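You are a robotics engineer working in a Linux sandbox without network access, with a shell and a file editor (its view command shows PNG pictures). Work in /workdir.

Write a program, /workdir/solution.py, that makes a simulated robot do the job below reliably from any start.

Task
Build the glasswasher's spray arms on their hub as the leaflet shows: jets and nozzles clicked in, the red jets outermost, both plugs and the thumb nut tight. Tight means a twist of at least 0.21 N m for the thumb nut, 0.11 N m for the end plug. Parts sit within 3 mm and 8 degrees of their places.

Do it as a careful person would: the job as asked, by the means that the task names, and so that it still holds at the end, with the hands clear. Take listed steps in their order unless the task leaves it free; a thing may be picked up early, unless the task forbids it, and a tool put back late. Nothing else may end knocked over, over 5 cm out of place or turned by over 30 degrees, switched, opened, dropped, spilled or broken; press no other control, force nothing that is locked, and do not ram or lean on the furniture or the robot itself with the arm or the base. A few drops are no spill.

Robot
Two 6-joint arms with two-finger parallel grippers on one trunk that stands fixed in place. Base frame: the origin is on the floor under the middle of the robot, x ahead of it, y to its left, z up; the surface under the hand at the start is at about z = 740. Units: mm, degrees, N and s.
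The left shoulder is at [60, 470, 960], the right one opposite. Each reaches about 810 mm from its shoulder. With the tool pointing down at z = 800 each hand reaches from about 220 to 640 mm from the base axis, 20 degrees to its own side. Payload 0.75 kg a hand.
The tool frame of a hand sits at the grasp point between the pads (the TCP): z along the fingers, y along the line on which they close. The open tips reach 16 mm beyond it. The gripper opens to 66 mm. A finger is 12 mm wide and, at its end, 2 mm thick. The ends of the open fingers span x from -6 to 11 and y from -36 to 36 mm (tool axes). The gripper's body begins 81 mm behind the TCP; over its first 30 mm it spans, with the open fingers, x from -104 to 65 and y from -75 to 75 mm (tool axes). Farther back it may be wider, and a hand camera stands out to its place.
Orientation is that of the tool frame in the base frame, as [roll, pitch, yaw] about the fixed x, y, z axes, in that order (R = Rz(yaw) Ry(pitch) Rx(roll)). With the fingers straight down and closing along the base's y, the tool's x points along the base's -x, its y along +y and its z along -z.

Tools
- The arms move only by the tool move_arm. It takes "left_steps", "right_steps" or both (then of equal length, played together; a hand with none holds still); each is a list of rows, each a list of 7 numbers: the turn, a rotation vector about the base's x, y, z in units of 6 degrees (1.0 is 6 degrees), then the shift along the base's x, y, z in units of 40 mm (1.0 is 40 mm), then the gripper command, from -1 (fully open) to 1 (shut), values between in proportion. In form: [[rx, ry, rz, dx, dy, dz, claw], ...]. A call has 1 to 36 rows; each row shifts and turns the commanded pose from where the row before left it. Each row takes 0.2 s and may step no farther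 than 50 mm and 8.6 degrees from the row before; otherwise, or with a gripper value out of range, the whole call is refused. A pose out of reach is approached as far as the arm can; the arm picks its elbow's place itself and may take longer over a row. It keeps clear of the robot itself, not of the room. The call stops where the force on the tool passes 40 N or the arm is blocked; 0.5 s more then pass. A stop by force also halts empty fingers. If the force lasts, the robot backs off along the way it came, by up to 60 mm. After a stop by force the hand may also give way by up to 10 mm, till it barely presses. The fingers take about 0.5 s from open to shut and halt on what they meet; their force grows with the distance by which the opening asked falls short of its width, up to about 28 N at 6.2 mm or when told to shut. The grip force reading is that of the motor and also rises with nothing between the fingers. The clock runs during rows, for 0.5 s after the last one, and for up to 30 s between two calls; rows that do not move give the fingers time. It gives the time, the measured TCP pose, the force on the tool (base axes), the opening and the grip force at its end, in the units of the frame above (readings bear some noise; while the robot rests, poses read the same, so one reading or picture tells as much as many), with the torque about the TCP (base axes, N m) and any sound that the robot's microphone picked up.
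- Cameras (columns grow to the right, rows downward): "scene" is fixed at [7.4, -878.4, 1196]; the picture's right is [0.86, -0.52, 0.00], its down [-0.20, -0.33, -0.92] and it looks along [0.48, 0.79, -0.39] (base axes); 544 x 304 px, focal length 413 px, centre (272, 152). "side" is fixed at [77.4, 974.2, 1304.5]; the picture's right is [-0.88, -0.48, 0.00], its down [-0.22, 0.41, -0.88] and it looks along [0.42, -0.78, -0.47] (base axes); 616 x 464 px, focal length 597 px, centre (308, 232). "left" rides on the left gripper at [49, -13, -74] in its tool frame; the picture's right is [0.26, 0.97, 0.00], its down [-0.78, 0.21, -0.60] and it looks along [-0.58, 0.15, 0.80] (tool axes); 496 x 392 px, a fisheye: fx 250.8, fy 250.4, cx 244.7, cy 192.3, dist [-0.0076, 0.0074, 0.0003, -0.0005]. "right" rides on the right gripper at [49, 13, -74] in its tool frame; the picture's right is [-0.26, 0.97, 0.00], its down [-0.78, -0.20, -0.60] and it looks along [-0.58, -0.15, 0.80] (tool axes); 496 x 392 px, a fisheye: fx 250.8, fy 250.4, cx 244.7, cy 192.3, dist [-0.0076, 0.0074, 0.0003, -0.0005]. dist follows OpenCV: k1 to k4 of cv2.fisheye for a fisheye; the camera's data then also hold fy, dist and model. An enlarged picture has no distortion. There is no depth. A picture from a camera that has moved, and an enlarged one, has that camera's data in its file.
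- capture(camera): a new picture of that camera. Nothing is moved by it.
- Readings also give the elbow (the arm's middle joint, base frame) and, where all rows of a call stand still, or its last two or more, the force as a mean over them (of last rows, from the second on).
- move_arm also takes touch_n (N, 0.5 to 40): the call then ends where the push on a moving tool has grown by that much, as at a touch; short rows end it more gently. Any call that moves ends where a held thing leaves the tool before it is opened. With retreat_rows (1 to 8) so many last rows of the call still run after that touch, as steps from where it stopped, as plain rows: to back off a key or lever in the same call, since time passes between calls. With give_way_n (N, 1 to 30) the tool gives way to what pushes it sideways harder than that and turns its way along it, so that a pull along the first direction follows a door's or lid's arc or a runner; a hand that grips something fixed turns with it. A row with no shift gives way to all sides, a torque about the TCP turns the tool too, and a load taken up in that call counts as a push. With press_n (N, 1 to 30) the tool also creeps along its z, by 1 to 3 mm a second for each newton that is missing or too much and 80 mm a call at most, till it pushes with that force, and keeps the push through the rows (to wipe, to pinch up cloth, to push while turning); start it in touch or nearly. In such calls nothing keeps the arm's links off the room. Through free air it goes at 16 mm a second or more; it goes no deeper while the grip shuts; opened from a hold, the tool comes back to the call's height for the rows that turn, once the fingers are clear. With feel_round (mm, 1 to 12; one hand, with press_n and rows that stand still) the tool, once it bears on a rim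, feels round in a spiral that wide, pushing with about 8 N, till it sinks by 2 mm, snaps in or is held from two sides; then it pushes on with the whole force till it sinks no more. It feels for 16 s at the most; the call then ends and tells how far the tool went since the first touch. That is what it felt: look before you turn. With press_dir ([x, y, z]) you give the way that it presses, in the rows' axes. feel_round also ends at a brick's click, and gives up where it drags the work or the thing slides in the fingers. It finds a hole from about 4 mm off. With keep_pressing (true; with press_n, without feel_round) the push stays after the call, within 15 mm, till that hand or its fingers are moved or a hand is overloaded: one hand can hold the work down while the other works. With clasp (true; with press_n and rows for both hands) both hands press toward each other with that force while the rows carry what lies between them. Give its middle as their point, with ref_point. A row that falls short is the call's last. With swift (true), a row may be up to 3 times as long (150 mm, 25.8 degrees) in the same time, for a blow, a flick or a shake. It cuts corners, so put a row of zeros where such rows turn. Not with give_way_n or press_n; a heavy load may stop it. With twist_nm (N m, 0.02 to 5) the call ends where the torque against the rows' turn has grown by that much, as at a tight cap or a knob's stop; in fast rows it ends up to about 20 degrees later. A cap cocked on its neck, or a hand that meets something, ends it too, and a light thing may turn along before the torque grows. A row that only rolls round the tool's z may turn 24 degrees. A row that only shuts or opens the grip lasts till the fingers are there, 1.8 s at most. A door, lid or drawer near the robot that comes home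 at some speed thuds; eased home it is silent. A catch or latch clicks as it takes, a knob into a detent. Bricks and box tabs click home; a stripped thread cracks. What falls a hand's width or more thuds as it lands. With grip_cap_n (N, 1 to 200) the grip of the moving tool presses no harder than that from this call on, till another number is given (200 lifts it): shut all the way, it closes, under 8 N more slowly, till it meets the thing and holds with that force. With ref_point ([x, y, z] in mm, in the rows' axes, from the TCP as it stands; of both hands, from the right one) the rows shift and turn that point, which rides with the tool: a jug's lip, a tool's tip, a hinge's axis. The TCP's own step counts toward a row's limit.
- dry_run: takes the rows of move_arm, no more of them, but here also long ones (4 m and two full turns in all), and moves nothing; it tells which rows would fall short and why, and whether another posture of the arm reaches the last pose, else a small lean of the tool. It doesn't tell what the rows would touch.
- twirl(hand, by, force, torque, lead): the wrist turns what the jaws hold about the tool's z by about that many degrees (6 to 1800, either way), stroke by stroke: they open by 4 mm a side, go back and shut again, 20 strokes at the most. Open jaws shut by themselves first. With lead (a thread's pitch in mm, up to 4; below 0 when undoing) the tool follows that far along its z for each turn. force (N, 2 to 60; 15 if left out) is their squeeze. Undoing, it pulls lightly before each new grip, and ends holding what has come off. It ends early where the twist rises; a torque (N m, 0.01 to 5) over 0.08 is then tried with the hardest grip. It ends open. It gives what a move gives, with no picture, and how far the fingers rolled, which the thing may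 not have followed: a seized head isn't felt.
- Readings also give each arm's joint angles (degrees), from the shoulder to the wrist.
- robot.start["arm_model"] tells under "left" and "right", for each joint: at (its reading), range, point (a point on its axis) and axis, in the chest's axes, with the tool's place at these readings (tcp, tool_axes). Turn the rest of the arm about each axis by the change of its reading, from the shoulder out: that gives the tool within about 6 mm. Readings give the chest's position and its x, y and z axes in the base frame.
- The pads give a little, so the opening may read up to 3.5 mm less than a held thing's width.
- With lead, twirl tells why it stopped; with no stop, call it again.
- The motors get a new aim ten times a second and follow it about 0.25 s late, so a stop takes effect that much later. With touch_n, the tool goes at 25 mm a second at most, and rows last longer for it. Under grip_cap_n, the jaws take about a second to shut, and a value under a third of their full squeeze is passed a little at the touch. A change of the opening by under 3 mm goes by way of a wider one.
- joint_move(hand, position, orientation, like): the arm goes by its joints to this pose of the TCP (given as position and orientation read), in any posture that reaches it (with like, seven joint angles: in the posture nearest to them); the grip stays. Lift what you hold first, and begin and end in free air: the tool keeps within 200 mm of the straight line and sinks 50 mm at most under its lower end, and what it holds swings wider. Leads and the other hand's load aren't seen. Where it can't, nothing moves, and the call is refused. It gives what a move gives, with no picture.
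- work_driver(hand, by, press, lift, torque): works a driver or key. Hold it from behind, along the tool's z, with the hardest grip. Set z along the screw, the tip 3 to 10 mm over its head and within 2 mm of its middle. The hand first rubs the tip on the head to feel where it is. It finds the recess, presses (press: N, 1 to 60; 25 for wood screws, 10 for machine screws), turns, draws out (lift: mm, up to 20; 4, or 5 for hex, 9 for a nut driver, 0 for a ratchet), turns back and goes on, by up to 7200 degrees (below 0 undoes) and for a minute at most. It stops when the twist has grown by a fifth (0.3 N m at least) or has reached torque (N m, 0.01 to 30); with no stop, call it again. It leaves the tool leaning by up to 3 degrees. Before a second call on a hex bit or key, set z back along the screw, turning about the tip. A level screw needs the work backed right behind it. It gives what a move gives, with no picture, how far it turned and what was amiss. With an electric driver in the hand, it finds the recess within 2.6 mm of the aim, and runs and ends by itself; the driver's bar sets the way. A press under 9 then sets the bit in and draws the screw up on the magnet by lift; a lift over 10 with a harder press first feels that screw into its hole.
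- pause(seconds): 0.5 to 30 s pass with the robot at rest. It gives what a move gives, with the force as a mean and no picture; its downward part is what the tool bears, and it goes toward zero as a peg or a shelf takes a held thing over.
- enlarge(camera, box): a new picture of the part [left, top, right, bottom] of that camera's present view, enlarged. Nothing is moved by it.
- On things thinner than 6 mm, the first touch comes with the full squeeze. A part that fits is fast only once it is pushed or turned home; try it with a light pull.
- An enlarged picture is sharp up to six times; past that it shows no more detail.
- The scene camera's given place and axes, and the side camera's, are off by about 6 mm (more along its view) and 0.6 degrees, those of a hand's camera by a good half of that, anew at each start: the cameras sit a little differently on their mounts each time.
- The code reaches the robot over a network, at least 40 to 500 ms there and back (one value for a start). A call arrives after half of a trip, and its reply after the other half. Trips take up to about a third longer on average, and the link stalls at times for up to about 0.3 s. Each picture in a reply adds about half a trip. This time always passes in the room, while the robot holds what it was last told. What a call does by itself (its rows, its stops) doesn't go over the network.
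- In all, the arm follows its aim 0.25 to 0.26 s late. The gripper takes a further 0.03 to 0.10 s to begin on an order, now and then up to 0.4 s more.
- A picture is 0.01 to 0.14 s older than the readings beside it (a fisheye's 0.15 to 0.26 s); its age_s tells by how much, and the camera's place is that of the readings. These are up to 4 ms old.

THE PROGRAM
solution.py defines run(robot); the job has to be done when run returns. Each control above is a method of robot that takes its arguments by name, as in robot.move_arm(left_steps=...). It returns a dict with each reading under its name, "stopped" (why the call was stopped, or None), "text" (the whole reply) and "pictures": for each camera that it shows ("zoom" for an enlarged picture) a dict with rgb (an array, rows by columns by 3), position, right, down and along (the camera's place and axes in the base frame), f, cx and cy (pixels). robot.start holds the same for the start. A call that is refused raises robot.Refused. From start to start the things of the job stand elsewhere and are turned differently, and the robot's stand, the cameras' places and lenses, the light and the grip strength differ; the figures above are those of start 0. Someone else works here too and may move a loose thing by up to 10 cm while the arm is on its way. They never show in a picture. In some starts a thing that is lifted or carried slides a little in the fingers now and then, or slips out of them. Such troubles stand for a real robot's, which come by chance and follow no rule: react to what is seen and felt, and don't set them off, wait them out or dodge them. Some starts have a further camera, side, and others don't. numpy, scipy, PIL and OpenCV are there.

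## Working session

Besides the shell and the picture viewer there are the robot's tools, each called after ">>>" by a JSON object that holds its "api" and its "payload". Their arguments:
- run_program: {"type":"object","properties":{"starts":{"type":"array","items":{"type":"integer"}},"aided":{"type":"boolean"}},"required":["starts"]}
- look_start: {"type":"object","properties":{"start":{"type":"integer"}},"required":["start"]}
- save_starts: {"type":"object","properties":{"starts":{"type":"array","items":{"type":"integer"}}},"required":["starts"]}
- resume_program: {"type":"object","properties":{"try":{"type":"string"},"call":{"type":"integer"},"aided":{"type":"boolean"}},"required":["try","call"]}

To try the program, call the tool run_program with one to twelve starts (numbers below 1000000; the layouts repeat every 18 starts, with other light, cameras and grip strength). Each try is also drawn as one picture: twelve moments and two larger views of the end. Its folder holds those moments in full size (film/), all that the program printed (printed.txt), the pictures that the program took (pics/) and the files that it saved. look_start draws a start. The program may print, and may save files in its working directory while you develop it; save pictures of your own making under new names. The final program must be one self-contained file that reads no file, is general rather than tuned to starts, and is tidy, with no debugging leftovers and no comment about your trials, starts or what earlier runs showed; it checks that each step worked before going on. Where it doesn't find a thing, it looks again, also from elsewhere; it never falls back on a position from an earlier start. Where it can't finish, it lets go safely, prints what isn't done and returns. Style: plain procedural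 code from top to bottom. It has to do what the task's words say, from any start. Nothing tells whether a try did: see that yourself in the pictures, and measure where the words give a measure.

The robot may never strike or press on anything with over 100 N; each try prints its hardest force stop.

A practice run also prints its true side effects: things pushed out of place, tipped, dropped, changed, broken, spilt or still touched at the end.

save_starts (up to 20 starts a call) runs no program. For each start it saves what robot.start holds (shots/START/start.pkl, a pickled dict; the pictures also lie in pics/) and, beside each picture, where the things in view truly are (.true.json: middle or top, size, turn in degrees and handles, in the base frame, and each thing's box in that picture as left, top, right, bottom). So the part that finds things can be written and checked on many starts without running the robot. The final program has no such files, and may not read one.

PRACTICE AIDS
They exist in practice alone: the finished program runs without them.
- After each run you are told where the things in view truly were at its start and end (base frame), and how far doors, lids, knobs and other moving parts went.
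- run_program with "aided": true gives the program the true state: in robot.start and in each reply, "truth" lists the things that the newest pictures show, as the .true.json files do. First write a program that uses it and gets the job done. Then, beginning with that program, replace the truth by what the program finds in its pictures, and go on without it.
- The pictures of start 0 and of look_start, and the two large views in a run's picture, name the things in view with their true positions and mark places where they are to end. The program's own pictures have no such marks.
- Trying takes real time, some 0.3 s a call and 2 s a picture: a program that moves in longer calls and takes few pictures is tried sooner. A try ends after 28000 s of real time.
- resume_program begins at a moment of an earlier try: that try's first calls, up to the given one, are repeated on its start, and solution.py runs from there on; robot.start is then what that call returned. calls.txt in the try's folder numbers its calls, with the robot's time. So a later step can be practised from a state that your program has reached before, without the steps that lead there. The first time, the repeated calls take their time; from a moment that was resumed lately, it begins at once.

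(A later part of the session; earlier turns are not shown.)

```bash
cd /workdir/dev; cat src/g_act.py src/h_moves.py src/i_hub.py
```

```text
# ---------------------------------------------------------------- moving the hands

def park_joints(hand):
    return joints_of(hand, np.array([340, hand.side * 560, 980]), tool_axes(hand.side * 10, -10))


def lead(hand, joints):
    """Takes the hand through free air; False if the move was stopped or the hand didn't get there."""
    hand.bias = np.zeros(6)
    for _ in range(2):
        if not follow([(hand, route(hand, joints))], rest=1):
            return False
        if norm(true_pose(hand)[0] - pose_of(hand, joints)[0]) < 20:
            return True
        log("STUCK", hand.name, true_joints(hand), joints)  #DBG
        anchor(hand)
    return False


def park(hand):
    """Takes the hand to its own side; False if it doesn't get there."""
    return np.abs(true_joints(hand) - park_joints(hand)).max() < 8 or lead(hand, park_joints(hand))


def travel(hand, place, axes):
    """Takes the hand to a pose with the other hand out of its way."""
    return park(next(other for other in world.hands if other is not hand)) and lead(hand, joints_of(hand, place, axes))


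def glide(hand, place, axes, speed=12.0, **options):
    """A short straight move; False if it was stopped."""
    here, held = true_pose(hand)
    share = np.linspace(0, 1, int(norm(place - here) / 15) + 2)[1:, None]
    waypoints = joints_of(hand, here + share * (place - here), turn(share * turn_of(axes @ held.T)) @ held)
    done = follow([(hand, waypoints)], speed, **options)
    log("      glide", (true_pose(hand)[0] - place), "F", np.array(reading(hand, "force")), options.get("force", ""))  #DBG
    return done


def settle(hand, place, axes, tolerance, tries=4):
    """Glides to a pose in free air and corrects what sag and friction leave over; False if it doesn't get there."""
    for attempt in range(tries):
        if not glide(hand, place, axes):
            return False
        here, held = true_pose(hand)
        miss = norm((here + held @ FINGERTIP - place - axes @ FINGERTIP) * [1, 1, 0.4])
        hand.bias = np.clip(hand.bias + 0.45 * (true_joints(hand) - joints_of(hand, place, axes)), -1, 1)
        if miss < tolerance + 0.15 * attempt or miss > tolerance + 2.5 and norm(reading(hand, "force")) > 18:
            break
    if miss > tolerance + 2.5:
        log("UNSETTLED", miss)  #DBG
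        anchor(hand)
    return miss <= tolerance + 2.5


def relax(hand):
    """Takes the strain out of the joints, so that the hand stays where it is when it lets go."""
    read = joints_of(hand, *read_pose(hand))
    play([(hand, within_rows(hand, np.linspace(hand.command, read - sag_and_friction(read)[0] - hand.bias / 2, 3)[1:]))])


def back_off(hand, distance=HOVER):
    place, axes = true_pose(hand)
    return glide(hand, place - distance * axes[:, 2], axes, 20, rest=1)


def set_jaws(hand, opening):
    hand.opening = float(np.clip(opening, 0, 66))
    play([(hand, np.tile(hand.command, (3, 1)))])


def is_gripped(hand):
    """Whether the opening of the shut fingers is that of the thing they reached for."""
    return -4.5 < reading(hand, "opening") - hand.span < 1


def held_pose(hand):
    place, axes = true_pose(hand)
    return posed(hand.held, place + axes @ hand.hold[0], axes @ hand.hold[1])


def note_hold(hand, thing, place, axes):
    """Notes how the thing sits in the tool when that has this pose."""
    hand.hold = (axes.T @ (thing.place - place), axes.T @ thing.axes)


def tool_for(hand, place, axes):
    """The tool's pose that brings the held thing to this pose."""
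    tool = axes @ hand.hold[1].T
    return place - tool @ hand.hold[0], tool


# ---------------------------------------------------------------- planning a part's way

NO_WAY = Record(cost=np.inf, goal=None)


def widened(thing, margin):
    """The area that a thing covers, with a margin."""
    blocks = thing.shape.blocks[:1] + [margin, margin, margin, 0, 0, 0]
    return Record(place=thing.place, axes=thing.axes, shape=shape_of(thing.shape.solids, blocks))


def intrudes(part, areas):
    points, radii = points_of(part)
    return any((plan_distance(area, points) < radii).any() for area in areas)


def staying(part):
    """The loose parts that are not moved to make room for this one: small ones make room for large ones."""
    return [other for other in world.loose if other is not part and (part.shape.small or not other.shape.small)]


def blockers(part, poses):
    """The small parts that have to be moved before a large one can take these poses."""
    areas = [] if part.shape.small else [widened(pose, 20) for pose in poses]
    return [other for other in world.loose if other.shape.small and intrudes(other, areas)]


def room_at(points, things):
    """How far points on the table lie from the things, the hub, the trays' rims and the table's edge."""
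    return np.min([plan_distance(thing, points) for thing in things + [world.hub]]
                  + [np.abs(plan_distance(tray, points) + 2) - 3 for tray in world.trays]
                  + [-plan_distance(world.table, points) - 10, distance_to(world.leaflet, points)], 0)


def waiting_poses(part, avoid, hands):
    """A few good poses, with their tolls, in which the part can wait within reach of all these hands."""
    places = grid(np.arange(280, 660, 10), np.arange(-700, 701, 10), [TABLE])
    places[:, 2] = floor_height(places, world.trays)
    unfit = places[:, 2] > TABLE + (6 if part.shape.hue == "black" else 10)  # the rack, and black on the dark mat
    room = np.where(unfit, 0, room_at(places, avoid + staying(part)))
    poses, tree = [], cKDTree(places[:, :2])
    for yaw in [0] if part.shape.round else range(0, 180, 15):
        spare, lines = room - part.shape.spread, [(places - hand.shoulder) * [1, 1, 0] for hand in hands]
        reach = [norm(line) for line in lines]
        if not part.shape.round:
            length = np.linspace(-1, 1, 25)[:, None] * (part.shape.spread - 10) * heading(yaw)
            cells = tree.query((places[:, None] + length)[..., :2], distance_upper_bound=8)[1]
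            spare = np.r_[room, 0][cells].min(1) - part.shape.width / 2
            reach = [60 + np.hypot(np.maximum(np.abs(line @ heading(yaw)) - 90, 0), line @ heading(yaw + 90)) for line in lines]
        tolls = np.maximum(np.max(reach, 0) - 570, 0) / 30 + norm(places - part.place) / (300 if len(hands) == 1 else 1500)
        tolls = np.where(spare > 3, tolls + 5 * np.exp(-spare / 8), np.inf)
        for _ in range(3 if part.shape.round else 1):
            if np.isfinite(tolls.min()):
                poses.append((tolls.min(), posed(part, places[tolls.argmin()], about(2, yaw))))
                tolls[norm(places - places[tolls.argmin()]) < 70] = np.inf
    poses = sorted(poses, key=lambda pose: pose[0])[:5]
    return poses + (lying_poses(poses[:2]) if part.axes[2, 2] < 0.5 else [])


def lying_poses(poses):
    """The part on its side, in all directions, at the places of these upright poses."""
    sides = about(2, np.arange(0, 360, 45)) @ about(1, 90)
    return [(toll, posed(pose, pose.place + pose.shape.spread * UP - pose.shape.middle * axes[:, 2], axes))
            for toll, pose in poses for axes in sides]


def handle_of(thing):
    """Where a thing is pushed along: the hub by its boss, a part by a spot on its top."""
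    if thing.kind == "hub":
        return new_thing("boss", thing.place)
    return new_thing("spot", thing.place + thing.shape.height * thing.axes[:, 2])


def swing_strain(hand, places):
    """A cost for drawing the hub to these places: the arm's first joint is too weak to draw it across the arm."""
    lever = np.cross(world.hub.place - hand.shoulder, unit((places - world.hub.place) * [1, 1, 0]))[..., 2]
    return 2 * (lever / 400) ** 6


def plan_slide(thing, place):
    """The best hand and grip for sliding a thing to a place; the hub is too heavy to follow by friction alone."""
    grips, best = grid(np.arange(-52.5, 53, 7.5), [0], np.arange(0, 360, 12), [0]), NO_WAY
    for hand in world.hands:
        worst = np.zeros(len(grips))
        for there in np.linspace(thing.place, place, 4):
            now = posed(thing, there, thing.axes)
            worst = np.maximum(worst, grip_costs(hand, handle_of(now), grips, obstacles(thing) + [now] * (thing is world.hub), 7, 25))
        if thing is world.hub:
            worst += swing_strain(hand, place) + 5 * np.cos(np.radians(grips[:, 2] - bearing(place - thing.place))) ** 4
        if worst.min() < best.cost:
            best = Record(cost=worst.min(), part=thing, hand=hand, grip=grips[worst.argmin()], goal=now, slides=True)
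    return best


def sliding_places(part):
    """Places to which a flat part can be slid."""
    points, radii = points_of(part)
    shifts = np.array([length * heading(way) for length in ((20, 60) if part.shape.round else (50, 90, 130))
                       for way in range(0, 360, 20)])
    gaps = room_at(points + np.linspace(0, 1, 14)[:, None, None, None] * shifts[:, None], staying(part)) - radii
    return part.place + shifts[(gaps > np.minimum(gaps[0] - 1, 10)).all((0, 2))]


def way_of(part, goal):
    return [posed(part, place, part.axes) for place in np.linspace(part.place, goal.place, 6)[1:]]


def plan_fetch(part, end, things, limit):
    """The cheapest slide under a limit that brings a part to where it can be gripped."""
    best = Record(cost=limit)
    for place in sliding_places(part):
        there = posed(part, place, part.axes)
        grips = best_grips(there, things, may_roll=True).costs
        rest = (4 + len(blockers(part, way_of(part, there)))
                + (min((grips + end.costs).min(), grips.min() + end.costs.min() + 9) if end else grips.min() + 2))
        if rest < best.cost:
            leg = plan_slide(part, place)
            best = min(best, Record(**{**vars(leg), "cost": rest + leg.cost / 2}), key=lambda option: option.cost)
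    return best if best.cost < limit else NO_WAY


def plan_way(part, seat, avoid):
    """The first leg of the cheapest way to the seat, or just out of the way if there is no seat.

    A leg keeps one grip; between two legs the part waits on the table.
    """
    def leg(first, second, goal, more):
        costs = first.costs + second.costs
        best = np.unravel_index(costs.argmin(), costs.shape)
        return Record(cost=costs[best] + more, part=part, hand=world.hands[best[0]], grip=first.grips[best], goal=goal,
                      slides=False)

    things = obstacles(part)
    start, end = best_grips(part, things, may_roll=True), seat and best_grips(seat, things, 3)
    legs = [NO_WAY, leg(start, end, seat, 0)] if seat else [NO_WAY]
    things = obstacles(*world.loose) + staying(part)
    if legs[-1].cost > 5 and np.isfinite(start.costs.min()):
        taker = world.hands[start.costs.min(1).argmin()]
        stops = [Record(toll=toll + len(blockers(part, [pose])), pose=pose, on=best_grips(pose, things),
                        off=best_grips(pose, things, may_roll=True))
                 for hands in (world.hands, [taker]) for toll, pose in waiting_poses(part, avoid, hands)]
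        onward = np.array([leg(stop.off, end, seat, 3).cost if seat else 0 for stop in stops])
        if seat:
            between = np.array([[leg(a.off, b.on, None, 3 + b.toll).cost for b in stops] for a in stops])
            onward = np.minimum(onward, (between + onward).min(-1, initial=np.inf))
        legs += [leg(start, stop.on, stop.pose, rest + stop.toll / 2) for stop, rest in zip(stops, onward)]
    best = min(legs, key=lambda option: option.cost)
    if best.cost > 7 and start.costs.min() > 3 and not part.shape.stem and part.axes[2, 2] > 0.9:
        best = min(best, plan_fetch(part, end, things, best.cost), key=lambda option: option.cost)
    if best.goal is not None and best.goal is not seat:
        poses = way_of(part, best.goal) if best.slides else [best.goal]
        for other in blockers(part, poses):
            return plan_way(other, None, avoid + [widened(pose, 22) for pose in poses])
    return best


# ---------------------------------------------------------------- a site for the hub

def keep_out(site):
    """The areas that have to be free for sliding the hub to a site and for building on it there."""
    way = np.linspace(world.hub.place, site, int(norm(site - world.hub.place) / 25) + 2)
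    return ([new_thing("round the plate", place, world.hub.axes) for place in way]
            + [new_thing(kind, site, world.hub.axes) for kind in ("under the wash arm", "under the rinse arm")])


def in_the_way(areas):
    """The loose parts that reach into the areas; the parts that go on before the arms may lie under these."""
    early = [kind for kind, *_ in STEPS[:WASH_ARM + 1]]
    return [part for part in world.loose if intrudes(part, areas[:-2] if part.kind in early else areas)]


def site_costs(sites):
    """How awkward it is to build at each site; the plugs and the nut need a hand nearly straight above them."""
    def reach(offsets):
        points = sites[:, None] + np.array(offsets) @ world.hub.axes.T
        return np.min([norm((points - hand.shoulder)[..., :2]) for hand in world.hands], 0).max(1)

    way = np.linspace(world.hub.place, sites, 6)
    rim = way[:, :, None] + edge_of(rectangle(200, 140), 0, 20)[:, :3] @ world.hub.axes.T
    gaps, shift = np.min([plan_distance(tray, rim).min(2) for tray in world.trays], 0), norm(sites - world.hub.place)
    free = ((gaps[-1] > 18) & (gaps > np.minimum(gaps[0] - 1, 18)).all(0) & (plan_distance(world.table, rim[-1]).max(1) < -12)
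            & (sites[:, 0] - np.abs(world.hub.axes[0, :2] * [162, 129]).max() > 225))
    screws, nozzles = np.maximum(reach([(162, 0, 0), (-162, 0, 0)]), reach([(0, 0, 0)]) + 8), reach([(0, 115, 0), (0, -115, 0)])
    return (np.where(free | (shift < 1), 0, np.inf) + (np.maximum(screws - 570, 0) / 22) ** 2
            + (np.maximum(nozzles - 620, 0) / 30) ** 2 + shift / 400 + 1.0 * (shift > 1)
            + np.min([swing_strain(hand, sites) for hand in world.hands], 0) / 2)


def building_cost(site):
    """What it costs to clear the site and to put the screen and both arms on there; thought through, not done."""
    hub, loose, areas = world.hub, world.loose, keep_out(site)
    cost = 0.6 * len(in_the_way(areas))
    world.loose = [posed(part, part.place, part.axes) for part in loose if not part.shape.small]
    for part in in_the_way(areas):
        leg = plan_way(part, None, areas)
        cost += leg.cost + 1
        move_to(part, leg.goal or part)
    cost += min(plan_hub_slide(site).cost, 15) / 3 if norm(site - hub.place) > 1 else 0
    world.hub = posed(hub, site, hub.axes)
    for step in (0, WASH_ARM, RINSE_ARM):
        cost += sum(min(plan_way(part, seat_of(step), keep_out(site)).cost, 60) / 1.5 for part in loose_for(step))
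        world.loose = [part for part in world.loose if part.kind != STEPS[step][0]]
        world.fitted[step] = seat_of(step)
    world.hub, world.loose, world.fitted = hub, loose, {}
    return cost


def choose_site():
    """The place for the hub where building costs least, with the cost of getting it there."""
    sites = np.vstack([world.hub.place, grid(np.arange(320, 600, 10), np.arange(-450, 451, 10), [world.hub.place[2]])])
    costs, best = site_costs(sites), (np.inf, world.hub.place)
    for _ in range(40):
        index = costs.argmin()
        if costs[index] + 3 >= best[0]:
            break
        best = min(best, (costs[index] + building_cost(sites[index]), sites[index]), key=lambda option: option[0])
        costs[(norm(sites - sites[index]) < 35) & (np.arange(len(sites)) > 0)], costs[index] = np.inf, np.inf
    log("site", best, site_costs(best[1][None]))  #DBG
    return best[1]


def plan_hub_slide(site):
    """The slide to the site, or as far toward it as one grip serves."""
    legs = [(plan_slide(world.hub, world.hub.place + share * (site - world.hub.place)), share) for share in (1, 0.75, 0.5, 0.25)]
    return min(legs, key=lambda option: option[0].cost - 12 * option[1])[0]
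```

```bash
cd /workdir/dev; sed -n 1,330p src/k_do.py
```

```text
# ---------------------------------------------------------------- taking and leaving parts

def approach(leg):
    """Hovers over the leg's thing and measures it; False if the plan has to be made anew."""
    hand, thing = leg.hand, leg.part

    def target():
        return handle_of(thing) if leg.slides else thing

    def cost():
        return grip_costs(hand, target(), leg.grip[None], obstacles(thing))[0]

    planned, expected = posed(thing, thing.place, thing.axes), cost()
    place, axes = grip_pose(target(), leg.grip)
    hand.opening = min(66, thing.shape.spread * 2 + 30)
    if not travel(hand, place - (HOVER + 25 * (thing is world.hub)) * axes[:, 2], axes):
        back_off(hand)
        survey()
        return False
    if not inspect(hand, thing) and not (back_off(hand, 30) and inspect(hand, thing)):
        world.missed.append(planned)
        survey()
        return False
    shift, thing.looks = norm(planned.place - thing.place), thing.looks + 1
    return (angle_between(planned.axes[:, 2], thing.axes[:, 2]) < 10
            and (shift < min(2.5 * thing.looks, 8) or shift < 12 and cost() < expected + 1.5))


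def reach_in(hand, thing, grip, gap=GAP):
    """Brings the open fingers round a thing, first to just before it; False if they don't get there."""
    place, axes = grip_pose(thing, grip)
    hand.span = grip_width(thing, grip)
    hand.opening = min(66, hand.span + 2 * gap) if hand.span else 0
    before = np.clip(thing.shape.band[1] - (place + axes @ FINGERTIP - thing.place) @ thing.axes[:, 2], 8, 16) + 6
    return settle(hand, place - before * axes[:, 2], axes, 1.8, 3) and settle(hand, place, axes, 1.4, 2)


def grasp(hand, thing, grip, gap=GAP):
    """Shuts the fingers on a thing; if they don't hold it alone and squarely, they let go and back off."""
    if reach_in(hand, thing, grip, gap):
        set_jaws(hand, 0)
        log("  grip", reading(hand, "opening"), reading(hand, "gripper_force"))  #DBG
        if is_gripped(hand):
            return True
        set_jaws(hand, hand.span + 2 * gap)
    hand.failures.append(grip_pose(thing, grip))
    back_off(hand)
    return False


def take_hold(hand, part, grip):
    """Notes the part as held; the fingers have centred and squared it."""
    place, axes = grip_pose(part, grip)
    miss = axes.T @ (true_pose(hand)[0] - place) * [1, 0, 1]
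    place, axes = grip_pose(part, np.r_[grip[:3], 90 * round(grip[3] / 90)])
    note_hold(hand, part, place + axes @ miss, axes)
    hand.held, part.turned, part.looks = part, 0.0, 0


def is_lost(hand, step=None):
    """Whether the part has left the fingers; if so, it is looked for, first at the step's seat if that is near."""
    if reading(hand, "opening") > hand.span / 2:
        return False
    log("LOST", hand.held.kind, true_pose(hand)[0])  #DBG
    part, near = hand.held, step is not None and norm(seat_offset(step, held_pose(hand))) < 45
    hand.held = None
    call("pause", seconds=2)
    back_off(hand, 25)
    if near:
        move_to(part, seat_of(step))
    else:
        survey()
    return True


def let_go(hand):
    part = hand.held
    relax(hand)
    move_to(part, held_pose(hand))
    set_jaws(hand, hand.span + 2 * GAP)
    hand.held = None
    back_off(hand)


def best_release(hand, goal):
    """The cost and the axes of the best way to turn the held part at its goal; a thread needs room to be started."""
    turns = goal.axes @ about(2, np.arange(0, 360, 6 if goal.shape.round else 180))
    costs = pose_costs(hand, *tool_for(hand, goal.place, turns), hand.span + 6, obstacles(hand.held), headroom(goal))
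    if goal.kind in TWIST and is_aloft(goal):
        costs = costs + np.mean([np.minimum(np.roll(costs, steps), 12) for steps in range(12)], 0)
    return costs.min(), turns[costs.argmin()]


def bring_over(hand, goal, height):
    """Carries the held part to so far above its goal and looks how it sits; returns its axes there, or None."""
    for most_turn in (8, 20):
        cost, axes = best_release(hand, goal)
        above = goal.place + height * (goal.axes[:, 2] if goal.axes[2, 2] > 0.5 else UP)
        if cost > 40 or not travel(hand, *tool_for(hand, above, axes)) or not is_gripped(hand):
            return None
        see_held(hand, may_flip=True)
        if norm(turn_of(held_pose(hand).axes @ axes.T)) < most_turn:
            return axes
    return None


def put_down(hand, goal):
    """Sets the held part on the table; False if it is still in the hand."""
    part, axes = hand.held, bring_over(hand, goal, 22)
    if axes is not None and settle(hand, *tool_for(hand, goal.place + 5 * UP, axes), 2, 2):
        glide(hand, *tool_for(hand, goal.place - 2 * UP, axes), 4)
        if not is_lost(hand):
            let_go(hand)
            if not inspect(hand, part):
                survey()
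        return True
    return is_lost(hand)


def set_aside(hand):
    """Puts the held part down wherever its grip allows."""
    part = hand.held
    move_to(part, held_pose(hand))
    poses = waiting_poses(part, keep_out(world.hub.place) + [other for other in world.loose if other is not part], [hand])
    if part.shape.round:
        poses += lying_poses(poses[:2])
    if part.shape.stem:
        poses += [(toll, posed(pose, pose.place + part.shape.height * UP, about(0, 180))) for toll, pose in poses[:2]]
    costs = [toll + 5 * (pose.axes[2, 2] < 0.5) + best_release(hand, pose)[0] for toll, pose in poses]
    if not any(put_down(hand, poses[index][1]) for index in np.argsort(costs)[:3]):
        raise RuntimeError(f"no place was found for the {part.kind}")


def slide(leg):
    """Draws the hub by its boss, or a flat part under the fingertips, over the table."""
    hand, thing, shift = leg.hand, leg.part, (leg.goal.place - leg.part.place) * [1, 1, 0]
    if thing is world.hub:
        force, ready = 12 * unit(shift), grasp(hand, handle_of(thing), leg.grip, 7)
    else:
        force, ready = 1.5 * unit(shift) - 4 * UP, reach_in(hand, handle_of(thing), leg.grip) or not back_off(hand)
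        ready = ready and glide(hand, true_pose(hand)[0] - 3 * UP, true_pose(hand)[1], 4, force=force * UP)
    if not ready:
        return
    (start, axes), origin, count = true_pose(hand), thing.place, int(norm(shift) / 30) + 1
    for index in range(1, count + 5):
        target = start + shift * min(1, index / count)
        if not glide(hand, target, axes, 9, force=force):
            break
        thing.place = origin + (true_pose(hand)[0] - start) * [1, 1, 0]
        miss = (true_pose(hand)[0] - target) * [1, 1, 0]
        if index >= count and miss @ unit(shift) > -5:
            break
        if thing is world.hub:
            force = force - 0.4 * miss
            force *= min(1, 22 / norm(force))
    relax(hand)
    if thing is world.hub:
        set_jaws(hand, 54)
    back_off(hand, HOVER + 25)
    set_jaws(hand, 66)
    if not inspect(hand, thing, 6):
        survey()


# ---------------------------------------------------------------- fitting parts

CLICKING = ("red jet", "blue jet", "nozzle")
TWIST = {"end plug": 0.11, "thumb nut": 0.21}  # N m
THREAD = {"end plug": 4.5, "thumb nut": 8.0}  # mm that are screwed down
MOST_TURN = 3600  # degrees within which a part that is on its thread gets tight


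def has_clicked():
    """Whether a jet or nozzle was heard to click home in this try, and none to pop out since."""
    return world.heard.rfind("snap") > world.heard.rfind("pop")


def heights_of(step):
    """How far above its seat a part is clear of its carrier, and how far above it the two first fit closely."""
    kind, _, (_, _, height), _ = STEPS[step]
    if SHAPES[kind].stem:
        return SHAPES[kind].stem, SHAPES[kind].stem
    return 152 - height, (54 if height < 54 else 130 if height < 130 else 152) - height


def seat_offset(step, part):
    seat = seat_of(step)
    return (part.place - seat.place) @ seat.axes


def is_at_seat(part, step):
    return norm(seat_offset(step, part)) < 16


def over_seat(hand, step, aim, offset, spin=0.0):
    """The tool's pose that holds the part at this offset from its aim: a shift on its seat and a turn about it."""
    seat = seat_of(step)
    return tool_for(hand, seat.place + (aim.shift + offset) @ seat.axes.T, seat.axes @ about(2, aim.yaw + spin))


def lower(hand, step, aim, height, push, wiggle=False):
    """Pushes the held part toward a height over its seat, if asked in a small circle.

    Returns the height that it gets to, or infinity if the hand meets hard resistance.
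    """
    gap = seat_offset(step, held_pose(hand))[2] - height
    offsets = np.linspace([0, 0, height + gap], [0, 0, height], int(abs(gap) / 15) + 2)[1:]
    if wiggle:
        offsets = height * UP + np.r_[[1.6] * 12, 0][:, None] * heading(np.arange(13) * 45)
    waypoints = joints_of(hand, *over_seat(hand, step, aim, offsets))
    moved = follow([(hand, waypoints)], 1.5 if wiggle else 12 if gap > 20 else 4, force=-push * UP)
    log("    at", height, push, "wiggle" * wiggle, seat_offset(step, held_pose(hand)), world.heard.strip(), np.array(reading(hand, "force")))  #DBG
    return seat_offset(step, held_pose(hand))[2] if moved and reading(hand, "force")[2] < 18 + push else np.inf


def measure_entry(hand, step):
    """Looks at the held part and its carrier; returns its offset from its seat and its tilt."""
    see_held(hand)
    see_carrier(hand, step, [held_pose(hand)], pushed=True)
    part = held_pose(hand)
    log("    entered?", seat_offset(step, part), "tilt", angle_between(part.axes[:, 2], seat_of(step).axes[:, 2]))  #DBG
    return seat_offset(step, part), angle_between(part.axes[:, 2], seat_of(step).axes[:, 2])


def has_entered(hand, step):
    """Looks whether the held part stands upright and well inside its hole or on its stud."""
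    offset, tilt = measure_entry(hand, step)
    depth, most_tilt = (0.5 if norm(offset[:2]) < 1.3 else 1.8, 10) if hand.held.kind in CLICKING else (3.3, 7)
    return offset[2] < heights_of(step)[1] - depth and tilt < most_tilt


def has_caught(hand, step, aim):
    """Lifts the held part a little and looks whether its carrier comes along; if so, lets both down again."""
    entry = heights_of(step)[1]
    lower(hand, step, aim, entry + 4, 0)
    if not is_gripped(hand) or measure_entry(hand, step)[0][2] > entry - 1:
        return False
    log("    CAUGHT")  #DBG
    follow_carriers()
    return np.isfinite(lower(hand, step, aim, THREAD[hand.held.kind], 0))


def sinks(hand, step, aim, height, enough, pushes):
    """Lowers the held part toward a height, with one push after the other, till it is low enough or blocked."""
    for push in pushes:
        reached = lower(hand, step, aim, height - (push > 0), push, wiggle=push == 3)
        if reached < enough or np.isinf(reached):
            break
    return reached < enough


def slip_over(hand, step, aim):
    """Lets the held part down the spindle: first over the place where the two fit closely, then home."""
    entry = heights_of(step)[1]
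    return sinks(hand, step, aim, entry - 9, entry - 3, (0, 2, 3)) and sinks(hand, step, aim, 0, 2.2, (0, 2, 3, 7))


def click_in(hand, step, aim):
    """Pushes the held part into its hole till it clicks; the arm tilts under the push, so it is measured anew."""
    for push, wiggle in ((0, False), (3, False), (3, True), (6, False), (8, False), (11, False)):
        blocked = push > 3 and not has_entered(hand, step) or np.isinf(lower(hand, step, aim, 0, push, wiggle))
        if blocked or has_clicked():
            return has_clicked()
    return has_entered(hand, step)


def start_thread(hand, step, aim):
    """Sets the held part on its thread and gives it a first part of a turn, so that it stands by itself."""
    if np.isinf(lower(hand, step, aim, 3, 0)) or np.isinf(lower(hand, step, aim, 3, 1.5)):
        return False
    if not (any(np.isfinite(lower(hand, step, aim, 3, push, True)) and has_entered(hand, step) for push in (1.5, 3))
            or has_caught(hand, step, aim)):
        return False
    places, axes = over_seat(hand, step, aim, seat_offset(step, held_pose(hand)) * UP, -np.arange(0, 91, 10))
    costs = pose_costs(hand, places, axes, hand.span + 6, obstacles(hand.held), 5)
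    count = max(1, np.argmax(np.r_[costs > 10, True]))
    log("    thread start", 10 * count - 10)  #DBG
    follow([(hand, joints_of(hand, places[:count], axes[:count]))], 30, force=-1.0 * UP, twist_nm=0.15)
    return True


def is_seated(hand, step, part):
    """Looks whether the part sits upright on its carrier, and notes how far it stands proud."""
    see_carrier(hand, step, [part])
    seat = seat_of(step)
    guess = unspun(posed(part, seat.place + part.proud * seat.axes[:, 2], seat.axes), part.axes) if part.shape.round else part
    views, others = [look(hand, middle_of(guess), min(35 + 4 * part.shape.spread, 300))], [world.hub, *world.fitted.values()]
    for spread in ([1.2, 1.2, 2.5, 2, 2, 0], [3, 3, 3, 7, 7, 0]) if part.shape.small else ([2, 2, 2, 1, 1, 2 * (not part.shape.round)],):
        result = fit(guess, views, spread, seat.axes, others, tries=int(200 * spread[0]) + 200)
        if result.support > 0.5:
            break
    offset, tilt = seat_offset(step, result), angle_between(result.axes[:, 2], seat.axes[:, 2])
    log("  seated?", step, "v", len(DBG.views) - 1, offset, "tilt", tilt, "sup", result.support, "toll", bore_toll(result, views[0]))  #DBG
    aside, highest = (6, heights_of(step)[1] + 1.5) if part.kind in TWIST else (3.5, heights_of(step)[1] - 2 if part.shape.stem else 3.5)
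    if result.support - bore_toll(result, views[0]) < 0.35 or norm(offset[:2]) > aside or tilt > 7 or not -6 < offset[2] < highest:
        return False
    move_to(part, result)
    part.proud = np.clip(offset[2], 0, THREAD.get(part.kind, 3))
    return True


def list_as_fitted(step, part):
    world.loose = [other for other in world.loose if other is not part]
    part.axes = part.axes @ about(2, 180 * (part.axes[:, 0] @ seat_of(step).axes[:, 0] < 0))
    world.fitted[step] = part


def note_fit(hand, step, part):
    """Lists the part as fitted if it sits on its carrier, else as loose; True if it sits there.

    A part that was just heard to click does; one that went round and round without getting tight doesn't.
    """
    world.loose = [other for other in world.loose if other is not part] + [part]
    world.fitted.pop(step, None)
    if part.turned < MOST_TURN and is_seated(hand, step, part) or part.kind in CLICKING and has_clicked():
        list_as_fitted(step, part)
    return step in world.fitted


def has_slid(hand, hold):
    """Whether the part has moved far in the fingers since it sat in them like this."""
    middles = [place + hand.held.shape.middle * axes[:, 2] for place, axes in (hold, hand.hold)]
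    return norm(middles[0] - middles[1]) > 6 or angle_between(hold[1][:, 2], hand.hold[1][:, 2]) > 14


def fit_on(hand, step):
    """Puts the held part on its carrier; if it won't go on, it is set aside for a new try.

    The camera judges distance worst, so further tries aim nearer to it and farther from it.
    """
```

```bash
cd /workdir/dev; sed -n 331,600p src/k_do.py
```

```text
    part, (clear, entry) = hand.held, heights_of(step)
    put_in = start_thread if part.kind in TWIST else click_in if part.kind in CLICKING else slip_over
    axes, hold = bring_over(hand, seat_of(step), clear + 14), hand.hold
    for nearer in (0, 2, -2, 4, -4) if axes is not None else ():
        if not see_carrier(hand, step, [held_pose(hand)]):
            set_aside(hand)
            return survey()
        seat = seat_of(step)
        yaw, sight = bearing(axes[:, 0] @ seat.axes), (camera_pose(hand, *true_pose(hand))[0] - seat.place) @ seat.axes
        aim = Record(yaw=yaw if part.shape.round else 180 * round(yaw / 180), shift=nearer * unit(sight * [1, 1, 0]))
        if not settle(hand, *over_seat(hand, step, aim, (entry + 4) * UP), 0.7, 7):
            break
        if put_in(hand, step, aim) and is_gripped(hand):
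            let_go(hand)
            part.proud = THREAD.get(part.kind, 0.0)
            return note_fit(hand, step, part)
        log("RETRY", step)  #DBG
        if not is_gripped(hand) or not glide(hand, *over_seat(hand, step, aim, (clear + 14) * UP), rest=1):
            break
        see_held(hand)
        if not is_gripped(hand) or has_slid(hand, hold):
            break
    hand.failures += [] if axes is None else [tool_for(hand, seat_of(step).place, axes)]
    if not is_lost(hand, step):
        set_aside(hand)


def lift(hand, part, step):
    """Raises the gripped part; False if it is lost, or if it proves to be screwed in or stuck and is left there."""
    (place, axes), screwed = true_pose(hand), step is not None and part.kind in TWIST and is_at_seat(part, step)
    rise, back = 15 if screwed else headroom(part), 0 if is_on_spindle(part) or is_aloft(part) else 12
    target = place + rise * UP - back * axes[:, 2]
    glide(hand, target, axes, 15)
    if is_lost(hand, step):
        return False
    stuck = part.shape.small and true_pose(hand)[0][2] < target[2] - 6 and reading(hand, "force")[2] < -6.5
    screwed = screwed and (stuck or has_entered(hand, step))
    if screwed or stuck:
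        log("STUCK PART" if stuck else "SCREWED", part.kind)  #DBG
        glide(hand, place, axes)
        let_go(hand)
    if screwed:
        list_as_fitted(step, part)
    elif stuck:
        hand.failures.append((place, axes))
        world.snags.append(part.kind)
        if world.snags.count(part.kind) > 3:
            raise RuntimeError(f"the {part.kind} is stuck fast where it lies")
    return hand.held is not None


def carry_out(leg, step=None):
    """Does one leg: a slide, a move to a waiting place, or, with a step, the fitting of its part."""
    hand, part = leg.hand, leg.part
    log("LEG", step, part.kind, part.place, hand.name, leg.grip, "slide" if leg.slides else "", "to", leg.goal.place, "cost", leg.cost)  #DBG
    if not approach(leg):
        return
    if leg.slides:
        return slide(leg)
    if step is not None and is_at_seat(part, step) and note_fit(hand, step, part) or not grasp(hand, part, leg.grip):
        return
    take_hold(hand, part, leg.grip)
    if not lift(hand, part, step):
        return
    if step is not None:
        fit_on(hand, step)
    elif not put_down(hand, leg.goal):
        set_aside(hand)


def press_home(step):
    """Presses a jet or nozzle that was not heard to click with the shut fingertips; True once it is down."""
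    part = world.fitted[step]
    choice = best_grips(handle_of(part), obstacles(part))
    best = np.unravel_index(choice.costs.argmin(), choice.costs.shape)
    hand, grip = world.hands[best[0]], choice.grips[best]
    place, axes = grip_pose(handle_of(part), grip)
    log("PRESS", step, hand.name, grip, choice.costs[best])  #DBG
    hand.opening = 50
    if not (travel(hand, place - HOVER * axes[:, 2], axes) and note_fit(hand, step, part)):
        return False
    pressed = reach_in(hand, handle_of(part), grip)
    place, axes = grip_pose(handle_of(part), grip)
    for push in (2, 6, 10, 15, 19):
        pressed = pressed and (has_clicked() or glide(hand, place - 4.5 * UP, axes, 4, force=-push * UP, rest=2))
    pressed = pressed and reading(hand, "force")[2] > 7
    hand.failures.append((place, axes))
    relax(hand)
    back_off(hand)
    set_jaws(hand, 50)
    return note_fit(hand, step, part) and (has_clicked() or pressed and part.proud < 2.5)


# ---------------------------------------------------------------- screwing

def plan_strokes(part, things):
    """The hand, and the grips from first to last, of the best clockwise stroke about the part's axis."""
    best, azimuths = (np.inf, None, None), np.arange(360, -150, -10)
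    for hand in world.hands:
        for lean in np.arange(0, 46, 5):
            options = grid([lean], [0], azimuths, [0])
            costs = grip_costs(hand, part, options, things, 5) + (lean / 30) ** 2
            for count in (16, 13, 10, 7, 5):
                worst = np.lib.stride_tricks.sliding_window_view(costs, count).max(1) + 24 / (count - 1)
                best = min(best, (worst.min(), hand, options[worst.argmin():][:count]), key=lambda option: option[0])
    log("  strokes", best[0], best[1] and best[1].name, best[1] and best[2][[0, -1]].ravel())  #DBG
    return best[1:]


def wrist_twist(hand):
    """The clockwise twist that the fingers exert about the upright, from the wrist's last joint."""
    axis = true_pose(hand)[1][:, 2]
    return np.dot(reading(hand, "moment"), read_pose(hand)[1][:, 2]) / axis[2]


def swing(hand, part, grip, azimuth, speed, **options):
    """Turns the tool about the part's axis from its present azimuth to another one."""
    now = azimuth + wrap(bearing(true_pose(hand)[1][:, 1]) - 90 - azimuth)
    arc = grid(grip[:1], grip[1:2], np.linspace(now, azimuth, int(abs(now - azimuth) / 10) + 2)[1:], [0])
    return follow([(hand, joints_of(hand, *grip_pose(part, arc)))], speed, **options)


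def proves_tight(hand, part, grip, needed):
    """Turns on in small steps till the wrist's twist is well over what is needed, or stays over it as the pads slip."""
    twists = []
    for step in range(1, 10):
        if not swing(hand, part, grip, grip[2] - 5 * step, 30) or not is_gripped(hand):
            return False
        twists.append(wrist_twist(hand))
        log("    twist", wrist_twist(hand), np.array(reading(hand, "force")))  #DBG
        if twists[-1] > 1.25 * needed + 0.12:
            return True
    return np.median(twists) > needed + 0.05


def turn_down(hand, part, stroke):
    """Turns a part that stands between the open fingers, stroke by stroke; True once it is tight."""
    first, needed, resisted = stroke[0], TWIST[part.kind], False
    pressed = posed(part, part.place - 1.5 * UP, part.axes)
    while part.turned < MOST_TURN:
        part.turned += first[2] - stroke[-1, 2]
        set_jaws(hand, 0)
        if not is_gripped(hand):
            break
        tight = resisted and proves_tight(hand, pressed, first, needed)
        resisted = not resisted and not (swing(hand, pressed, first, stroke[-1, 2], 45, twist_nm=needed + 0.08)
                                         and wrist_twist(hand) < needed)
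        log("  stroke", resisted, tight, wrist_twist(hand), wrap(bearing(true_pose(hand)[1][:, 1]) - 90 - first[2]), reading(hand, "opening"), true_pose(hand)[0] - part.place, np.array(reading(hand, "force")))  #DBG
        if not is_gripped(hand):
            break
        relax(hand)
        set_jaws(hand, part.shape.width + 12)
        if tight or not swing(hand, part, first, first[2], 45):
            return tight
    return False


def tighten(step):
    """Screws a plug or the nut down; True once it is tight and on its seat."""
    part = world.fitted[step]
    hand, stroke = plan_strokes(posed(part, part.place, np.eye(3)), obstacles(part))
    if hand is None:
        return False
    place, axes = grip_pose(posed(part, part.place, np.eye(3)), stroke[0])
    hand.opening = part.shape.width + 24
    if not travel(hand, place - HOVER * axes[:, 2], axes) or not note_fit(hand, step, part):
        return False
    upright = posed(part, part.place - 0.3 * part.proud * UP, np.eye(3))
    tight = reach_in(hand, upright, stroke[0], 6) and turn_down(hand, upright, stroke)
    set_jaws(hand, part.shape.width + 12)
    back_off(hand)
    part.proud, part.turned = (0.0, 0.0) if tight else (part.proud / 2, upright.turned)
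    hand.failures += [] if tight else [(place, axes)]
    return note_fit(hand, step, part) and tight


# ---------------------------------------------------------------- the job

def prepare_site():
    """Clears a place where the hands reach all of the work, and draws the hub there."""
    for slides_left in range(4, -1, -1):
        site = choose_site() if slides_left else world.hub.place
        for _ in range(30):
            areas = keep_out(site)
            leg = min([NO_WAY] + [plan_way(part, None, areas) for part in in_the_way(areas)], key=lambda option: option.cost)
            if leg.goal is None:
                break
            carry_out(leg)
        if norm(site - world.hub.place) < 8:
            return
        leg = plan_hub_slide(site)
        if leg.goal is not None:
            carry_out(leg)


def bring(step):
    """Does the next leg that brings a part for the step toward its seat."""
    seat = seat_of(step)
    if not loose_for(step):
        world.loose.append(seat_of(step))
    areas = keep_out(world.hub.place) if seat.shape.round else []
    parts = [part for part in loose_for(step) if is_at_seat(part, step)] or loose_for(step)
    leg = min([NO_WAY] + [plan_way(part, seat, areas) for part in parts], key=lambda option: option.cost)
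    if leg.goal is None:
        survey()
    else:
        carry_out(leg, step if leg.goal is seat else None)


def make_fast(step):
    """Screws down or presses home a part that sits on its carrier; True once it is fast."""
    if STEPS[step][0] in TWIST:
        return tighten(step)
    return STEPS[step][0] not in CLICKING or has_clicked() or press_home(step)


def work_on(step):
    """One try at a step; True once it is done."""
    for hand in world.hands:
        if hand.held and not is_lost(hand):
            set_aside(hand)
    if step not in world.fitted:
        bring(step)
    return step in world.fitted and make_fast(step)


def build():
    """Works on the first open step till none is left; a part that is heard to pop out opens its step again."""
    tries = [0] * len(STEPS)
    while len(world.done) < len(STEPS):
        step, world.heard = min(set(range(len(STEPS))) - world.done), ""
        tries[step] += 1
        if tries[step] > 24:
            raise RuntimeError(f"the {STEPS[step][0]} could not be fitted")
        try:
            if work_on(step):
                world.fitted[step].proud = 0.0
                world.done.add(step)
        except world.robot.Refused:
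            log("REFUSED", traceback.format_exc()[-600:])  #DBG
            for hand in world.hands:
                anchor(hand)
        if "pop" in world.heard:
            world.done -= {other for other in world.done if STEPS[other][0] in CLICKING}
        for hand in world.hands if step in world.done else ():
            hand.failures = []
        if step in world.done: checkpoint(step)  #DBG
```

```bash
cd /workdir/dev; cat src/j_see.py; cat y1.py
```

```text
# ---------------------------------------------------------------- looking over the table

SURVEY = [(330, 520, 990, 5, -20), (440, 570, 970, 25, -20), (530, 480, 970, -10, -20), (560, 330, 970, -50, -5),
          (330, 330, 1000, -20, -15), (320, 150, 1000, -35, 0), (470, 170, 980, -55, 12), (540, 230, 960, -30, 42),
          (560, 230, 960, -135, -8), (400, 260, 980, 50, 8), (480, 400, 970, 130, -10)]


def sweep(shift):
    """Pictures from both hands over the whole table; the right hand mirrors the left, some poses ahead of it."""
    views = []
    for index in range(len(SURVEY)):
        moves = []
        for hand, ahead in zip(world.hands, (0, 5)):
            x, y, z, yaw, lean = SURVEY[(index + ahead) % len(SURVEY)] + np.array(shift)
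            hand.opening, hand.bias = 66.0, np.zeros(6)
            moves.append((hand, [joints_of(hand, np.array([x, hand.side * y, z]), tool_axes(hand.side * yaw, lean))]))
        follow(moves, rest=2)
        views += [take_view(hand) for hand in world.hands]
    return views


def follow_carriers(measured=None):
    """Sets the fitted parts, but for one that was just measured, where they rest; the arms keep their turn."""
    for step, part in sorted(world.fitted.items()):
        seat = seat_of(step)
        play = 0 if part.shape.round else np.clip(bearing(part.axes[:, 0] @ seat.axes), -ARM_PLAY, ARM_PLAY)
        if part is not measured:
            part.place, part.axes = seat.place + part.proud * seat.axes[:, 2], seat.axes @ about(2, play)


def survey():
    """Finds the fixtures and all loose parts; while one is missing, it looks again from other places."""
    wanted, views = [kind for step, (kind, *_) in enumerate(STEPS) if step not in world.fitted], []
    log("SURVEY")  #DBG
    for shift in ((0, 0, 0, 0, 0), (-25, 35, 15, -15, 0), (-10, -30, 10, 15, 5)):
        for hand in world.hands if world.hub else ():
            park(hand)
        views += sweep(shift)
        if world.hub is None:
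            world.leaflet = find_leaflet(calibrate(views))
            world.room = [new_thing("ground", [0, 0, TABLE]), new_thing("crossbar", [60, 0, TABLE]), world.leaflet]
            balance_colours(views)
        maps = top_views(views)
        hub = find_fixtures(views, maps)
        if hub and world.hub:
            move_to(world.hub, hub)
            follow_carriers()
        world.hub = world.hub or hub
        if world.hub:
            world.loose = find_parts(views, maps, wanted)
            if len(world.loose) == len(wanted):
                return
    if world.hub is None:
        raise RuntimeError("the hub or a tray was not found")


# ---------------------------------------------------------------- looking closely

def look(hand, point, size):
    """An enlarged picture of about so many mm round a point."""
    place, axes = camera_pose(hand, *true_pose(hand))
    half = np.clip(hand.lens.focal[0] * size / norm(point - place) / 2, 42, 150)
    middle = np.clip(to_pixels(hand.lens, (point - place) @ axes), half, hand.lens.size - half)
    return take_view(hand, np.r_[middle - half, middle + half].round())


def on_plane(view, pixels, height):
    lines = rays(view, pixels)
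    return view.place + lines * (height - view.place[2]) / np.minimum(lines[..., 2:], -0.05)


def silhouette(part, view):
    """The area that a small part covers in the picture, at a quarter of its size."""
    mask = np.zeros(view.lens.size[::-1] // 4, np.uint8)
    rings = [project(view, part.place + np.c_[circle(radius, count=16), np.full(16, height)] @ part.axes.T)
             for radius, height in part.shape.profile if radius]
    for pair in zip(rings[:-1], rings[1:]):
        cv2.fillConvexPoly(mask, cv2.convexHull(np.clip(4 * np.vstack(pair) - 6, -1e5, 1e5).astype(np.int32)), 1, shift=4)
    return mask


def colour_patch(part, view):
    """The patch of the part's colour next to where it is expected, and the pixels whose colour can be trusted."""
    size = tuple(view.lens.size // 4)
    pixels = grid(np.arange(size[1]), np.arange(size[0]))[:, ::-1].reshape(size[::-1] + (2,)) * 4 + 1.5
    middle, trusted = project(view, middle_of(part)), cv2.resize(usable(view), size, interpolation=cv2.INTER_AREA) == 255
    if part.shape.hue is None:
        return Record(share=0 * trusted, trusted=0 * trusted, middle=middle, area=1)
    for other in obstacles(part):
        if other.shape.hue == part.shape.hue and norm(other.place - part.place) < 90:
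            trusted &= cv2.dilate(silhouette(other, view), np.ones((5, 5))) == 0
        if part.shape.hue == "black" and other.kind in ("mat tray", "rack", "hub"):
            trusted &= plan_distance(other, on_plane(view, pixels, TABLE + 9)) > 8
    share = colour_share(view.hand, cv2.resize(view.rgb, size, interpolation=cv2.INTER_AREA), part.shape.hue) * trusted
    scale, area = view.lens.focal[0] / norm(part.place - view.place), silhouette(part, view).sum() + 1
    for _ in range(5):
        near = share * (norm(pixels - middle) < scale * (np.hypot(part.shape.spread, part.shape.middle) + 4))
        middle = ((near[..., None] * pixels).sum((0, 1)) + 0.1 * area * middle) / (near.sum() + 0.1 * area)
    return Record(share=near, trusted=trusted, middle=middle, area=area)


def overlap(part, view, patch):
    """How well the part's silhouette and the patch agree; 0.8 where the colours tell nothing."""
    mask = silhouette(part, view) * patch.trusted
    return (((mask * patch.share).sum() + 0.08 * patch.area) / (np.maximum(mask, patch.share).sum() + 0.1 * patch.area))


def resting_pose(part, view, patch, axes):
    """The part with these axes, resting on the floor where the patch is."""
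    radii, heights = np.transpose(part.shape.profile)
    lowest = ((heights - part.shape.middle) * axes[2, 2] - radii * norm(axes[:2, 2])).min()
    floor = part.place[2] if is_aloft(part) else floor_height(middle_of(part), world.trays + [world.hub])
    level, pixel = floor - lowest, patch.middle
    for _ in range(2):
        pose = posed(part, on_plane(view, pixel, level) - part.shape.middle * axes[:, 2], axes)
        cells = np.argwhere(silhouette(pose, view) * patch.trusted)
        pixel = pixel + (patch.middle - cells.mean(0)[::-1] * 4 - 1.5 if len(cells) > 0.3 * patch.area else 0)
    return pose


def flipped(part):
    """A jet, nozzle or plug the other way up, with its head in the same place."""
    return posed(part, part.place + (part.shape.stem + part.shape.height) * part.axes[:, 2], part.axes @ about(0, 180))


def bore_toll(part, view):
    """A toll on a pose in which a jet or nozzle would show its dark bore where the picture has its colour."""
    top = part.place + part.shape.height * part.axes[:, 2]
    if not part.shape.stem or part.shape.hue == "black" or unit(view.place - top) @ part.axes[:, 2] < 0.35:
        return 0.0
    pixels = project(view, top + circle(1.0, count=8) @ part.axes[:, :2].T)[None]
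    return 0.3 * np.mean(colour_share(view.hand, sample(view.rgb, pixels), part.shape.hue) * (sample(usable(view), pixels) == 255))


def identify(part, view):
    """The pose of a small part in a picture: as expected, or else leaning, lying or upside down."""
    patch, others = colour_patch(part, view), [thing for thing in (world.hub, *world.fitted.values()) if thing is not part]
    glossy, sure = part.shape.hue == "black", 0.75 if part.kind in CLICKING else 0.55

    def tried(pose, tilt, tries):
        result = fit(pose, [view], [2.5, 2.5, 2, tilt, tilt, 0], pose.axes, others, tries=tries)
        result.overlap = overlap(result, view, patch)
        result.score = (result.support + result.overlap * (0.5 if glossy else 1) + 0.05 * (result.axes[2, 2] > 0.99)
                        - bore_toll(result, view))
        return result

    best = tried(part, 4, 400)
    if best.support - bore_toll(best, view) < sure or best.overlap < 0.78:
        poses = [resting_pose(part, view, patch, about(2, yaw) @ about(1, tilt)) for tilt in range(0, 181, 18)
                 for yaw in np.linspace(0, 360, int(20 * np.sin(np.radians(tilt)) + 1.5), endpoint=False)]
        likely = sorted(poses, key=lambda pose: -overlap(pose, view, patch))[:6]
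        plain = [poses[0], poses[-1]] + [pose for pose in poses if abs(pose.axes[2, 2]) < 0.1][::2]
        plain += [posed(part, part.place + tilt / 8 * (UP + heading(yaw)), about(2, yaw) @ about(1, tilt))
                  for yaw in range(0, 360, 45) for tilt in (14, 28) if is_aloft(part)]
        rough = sorted([tried(pose, 10, 120) for pose in likely + plain], key=lambda pose: -pose.score)
        best = max([best] + [tried(pose, 5, 300) for pose in rough[:3]], key=lambda pose: pose.score)
    if best.support - bore_toll(best, view) < sure and part.shape.stem:
        other, sight = flipped(best), unit(best.place - view.place)
        best = max([best] + [tried(posed(other, other.place + far * sight, other.axes), 6, 300) for far in (-9, 0, 9)],
                   key=lambda pose: pose.score)
    if best.axes[2, 2] < 0 and part.kind in ("bearing ring", "spacer sleeve", "thrust washer"):
        best.place, best.axes = best.place + part.shape.height * best.axes[:, 2], best.axes @ about(0, 180)
    inner = silhouette(best, view) * patch.trusted
    filled = ((inner * patch.share).sum() + 0.08 * patch.area) / (inner.sum() + 0.1 * patch.area)
    needed = 0.33 + 0.12 * glossy if best.overlap > 0.55 else 0.5 if filled > 0.75 else 0.58 if glossy else 1
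    return best if best.support > needed else Record(**{**vars(best), "support": 0.0})


def unspun(thing, axes):
    """A round thing turned about its own axis so that it comes nearest to these axes."""
    between = thing.axes.T @ axes
    spin = np.degrees(np.arctan2(between[1, 0] - between[0, 1], between[0, 0] + between[1, 1]))
    return posed(thing, thing.place, thing.axes @ about(2, spin * thing.shape.round))


def inspect(hand, thing, doubt=1.0):
    """Measures a loose thing from where the hand is; False if it isn't there."""
    if thing.shape.small:
        result = identify(thing, look(hand, middle_of(thing), 35 + 4 * thing.shape.spread))
    else:
        views, others = [look(hand, middle_of(thing), 300)], list(world.fitted.values())
        tilt = 0.3 if thing is world.hub else 1.0
        spread = np.array([3, 3, 2, tilt, tilt, 0 if thing.shape.round else 1.5 * doubt])
        result = fit(thing, views, spread, others=others)
        if result.support < 0.45 or doubt > 1:
            wider = fit(thing, views, spread * [3, 3, 2, 3, 3, 2], others=others, tries=1500)
            result = max(result, fit(wider, views, np.minimum(spread, 2), others=others), key=lambda pose: pose.support)
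    log("  inspect", thing.kind, "v", len(DBG.views) - 1, result.place, "d", result.place - thing.place, "tilt", tilt_of(result.axes[:, 2]), "sup", result.support, getattr(result, "overlap", ""))  #DBG
    if result.support > 0.33:
        move_to(thing, unspun(result, thing.axes))
    return result.support > 0.33


def see_held(hand, may_flip=False):
    """Measures how the part sits in the fingers."""
    part, (place, axes) = held_pose(hand), true_pose(hand)
    views, others = [look(hand, middle_of(part), min(4.5 * part.shape.spread, 250))], [world.hub, *world.fitted.values()]

    def worth(pose):
        return pose.support - bore_toll(pose, views[0])

    result = fit(part, views, [2, 0.7, 2, 1, 5, 1], axes, others)
    if worth(result) < 0.45:
        result = max(result, fit(part, views, [5, 0.8, 5, 2, 18, 2], axes, others, tries=1200), key=worth)
    if worth(result) < 0.45 and part.shape.stem and may_flip:
        other = fit(flipped(part), views, [4, 0.8, 4, 2, 10, 2], axes, others, tries=1200)
        result = other if worth(other) > worth(result) + 0.15 else result
    log("  held", "v", len(DBG.views) - 1, axes.T @ (result.place - part.place), axes.T @ turn_of(result.axes @ part.axes.T), "sup", result.support, "toll", bore_toll(result, views[0]))  #DBG
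    if result.support > 0.3:
        note_hold(hand, result, place, axes)


def see_carrier(hand, step, others, pushed=False):
    """Measures the hub or arm that the step's part goes on; False if it isn't where it was.

    An arm lies level unless it is pushed, and the hub is where its middle is.
    """
    if not pushed:
        follow_carriers()
    carrier, under = carrier_of(step), STEPS[step][1]
    riders = [seat_of(other) for other in world.done if other != step and STEPS[other][1] == under is not None]
    others = others + [world.hub] * (under is not None) + [
        thing for other, thing in world.fitted.items() if thing is not carrier and not (thing.shape.stem and other in world.done)]
    if under is None:
        views = [look(hand, carrier.place + 135 * UP, 80), look(hand, carrier.place + 10 * UP, 400)]
        spread = np.array([2, 2, 1.5, 0.3, 0.3, 0.7])
    else:
        views = [look(hand, seat_of(step).place + 10 * UP, 130), look(hand, middle_of(carrier), 400)]
        spread = np.array([1.2, 1.2, 1.5, 1.0, 1.6, 2] if pushed else [2, 2, 1.5, 0.6, 0.5, 2.5])
    result = fit(carrier, views, spread, carrier.axes, others, riders)
    if result.support < 0.4 and result.count >= 60:
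        wider = fit(carrier, views, spread * [4, 4, 1, 1.5, 1.5, 2.5], carrier.axes, others, riders, 1200)
        result = wider if wider.support > result.support + 0.12 else result
    log("  carrier", "v", len(DBG.views) - 2, result.place, "d", result.place - carrier.place, turn_of(result.axes @ carrier.axes.T), "sup", result.support, result.count)  #DBG
    if result.support > 0.25:
        move_to(carrier, result)
        if under is not None:
            seat = seat_of(under)
            play = bearing(carrier.axes[:, 0] @ seat.axes)
            world.hub.place = world.hub.place + (carrier.place - seat.place) * [1, 1, 0]
            world.hub.axes = about(2, play - np.clip(play, -ARM_PLAY, ARM_PLAY)) @ world.hub.axes
        follow_carriers(carrier)
    return result.support > 0.25 or result.count < 60



def main(robot):
    if not restore(robot):
        set_up(robot); world.next=-1
        for hand in world.hands: anchor(hand)
        survey()
        checkpoint('survey')
    if world.next<0: prepare_site(); world.next=0; checkpoint('site')
    build()
    for hand in world.hands: park(hand)
    print('ALL DONE'); log('ALL DONE')
def run(robot): guarded(main,robot)
```

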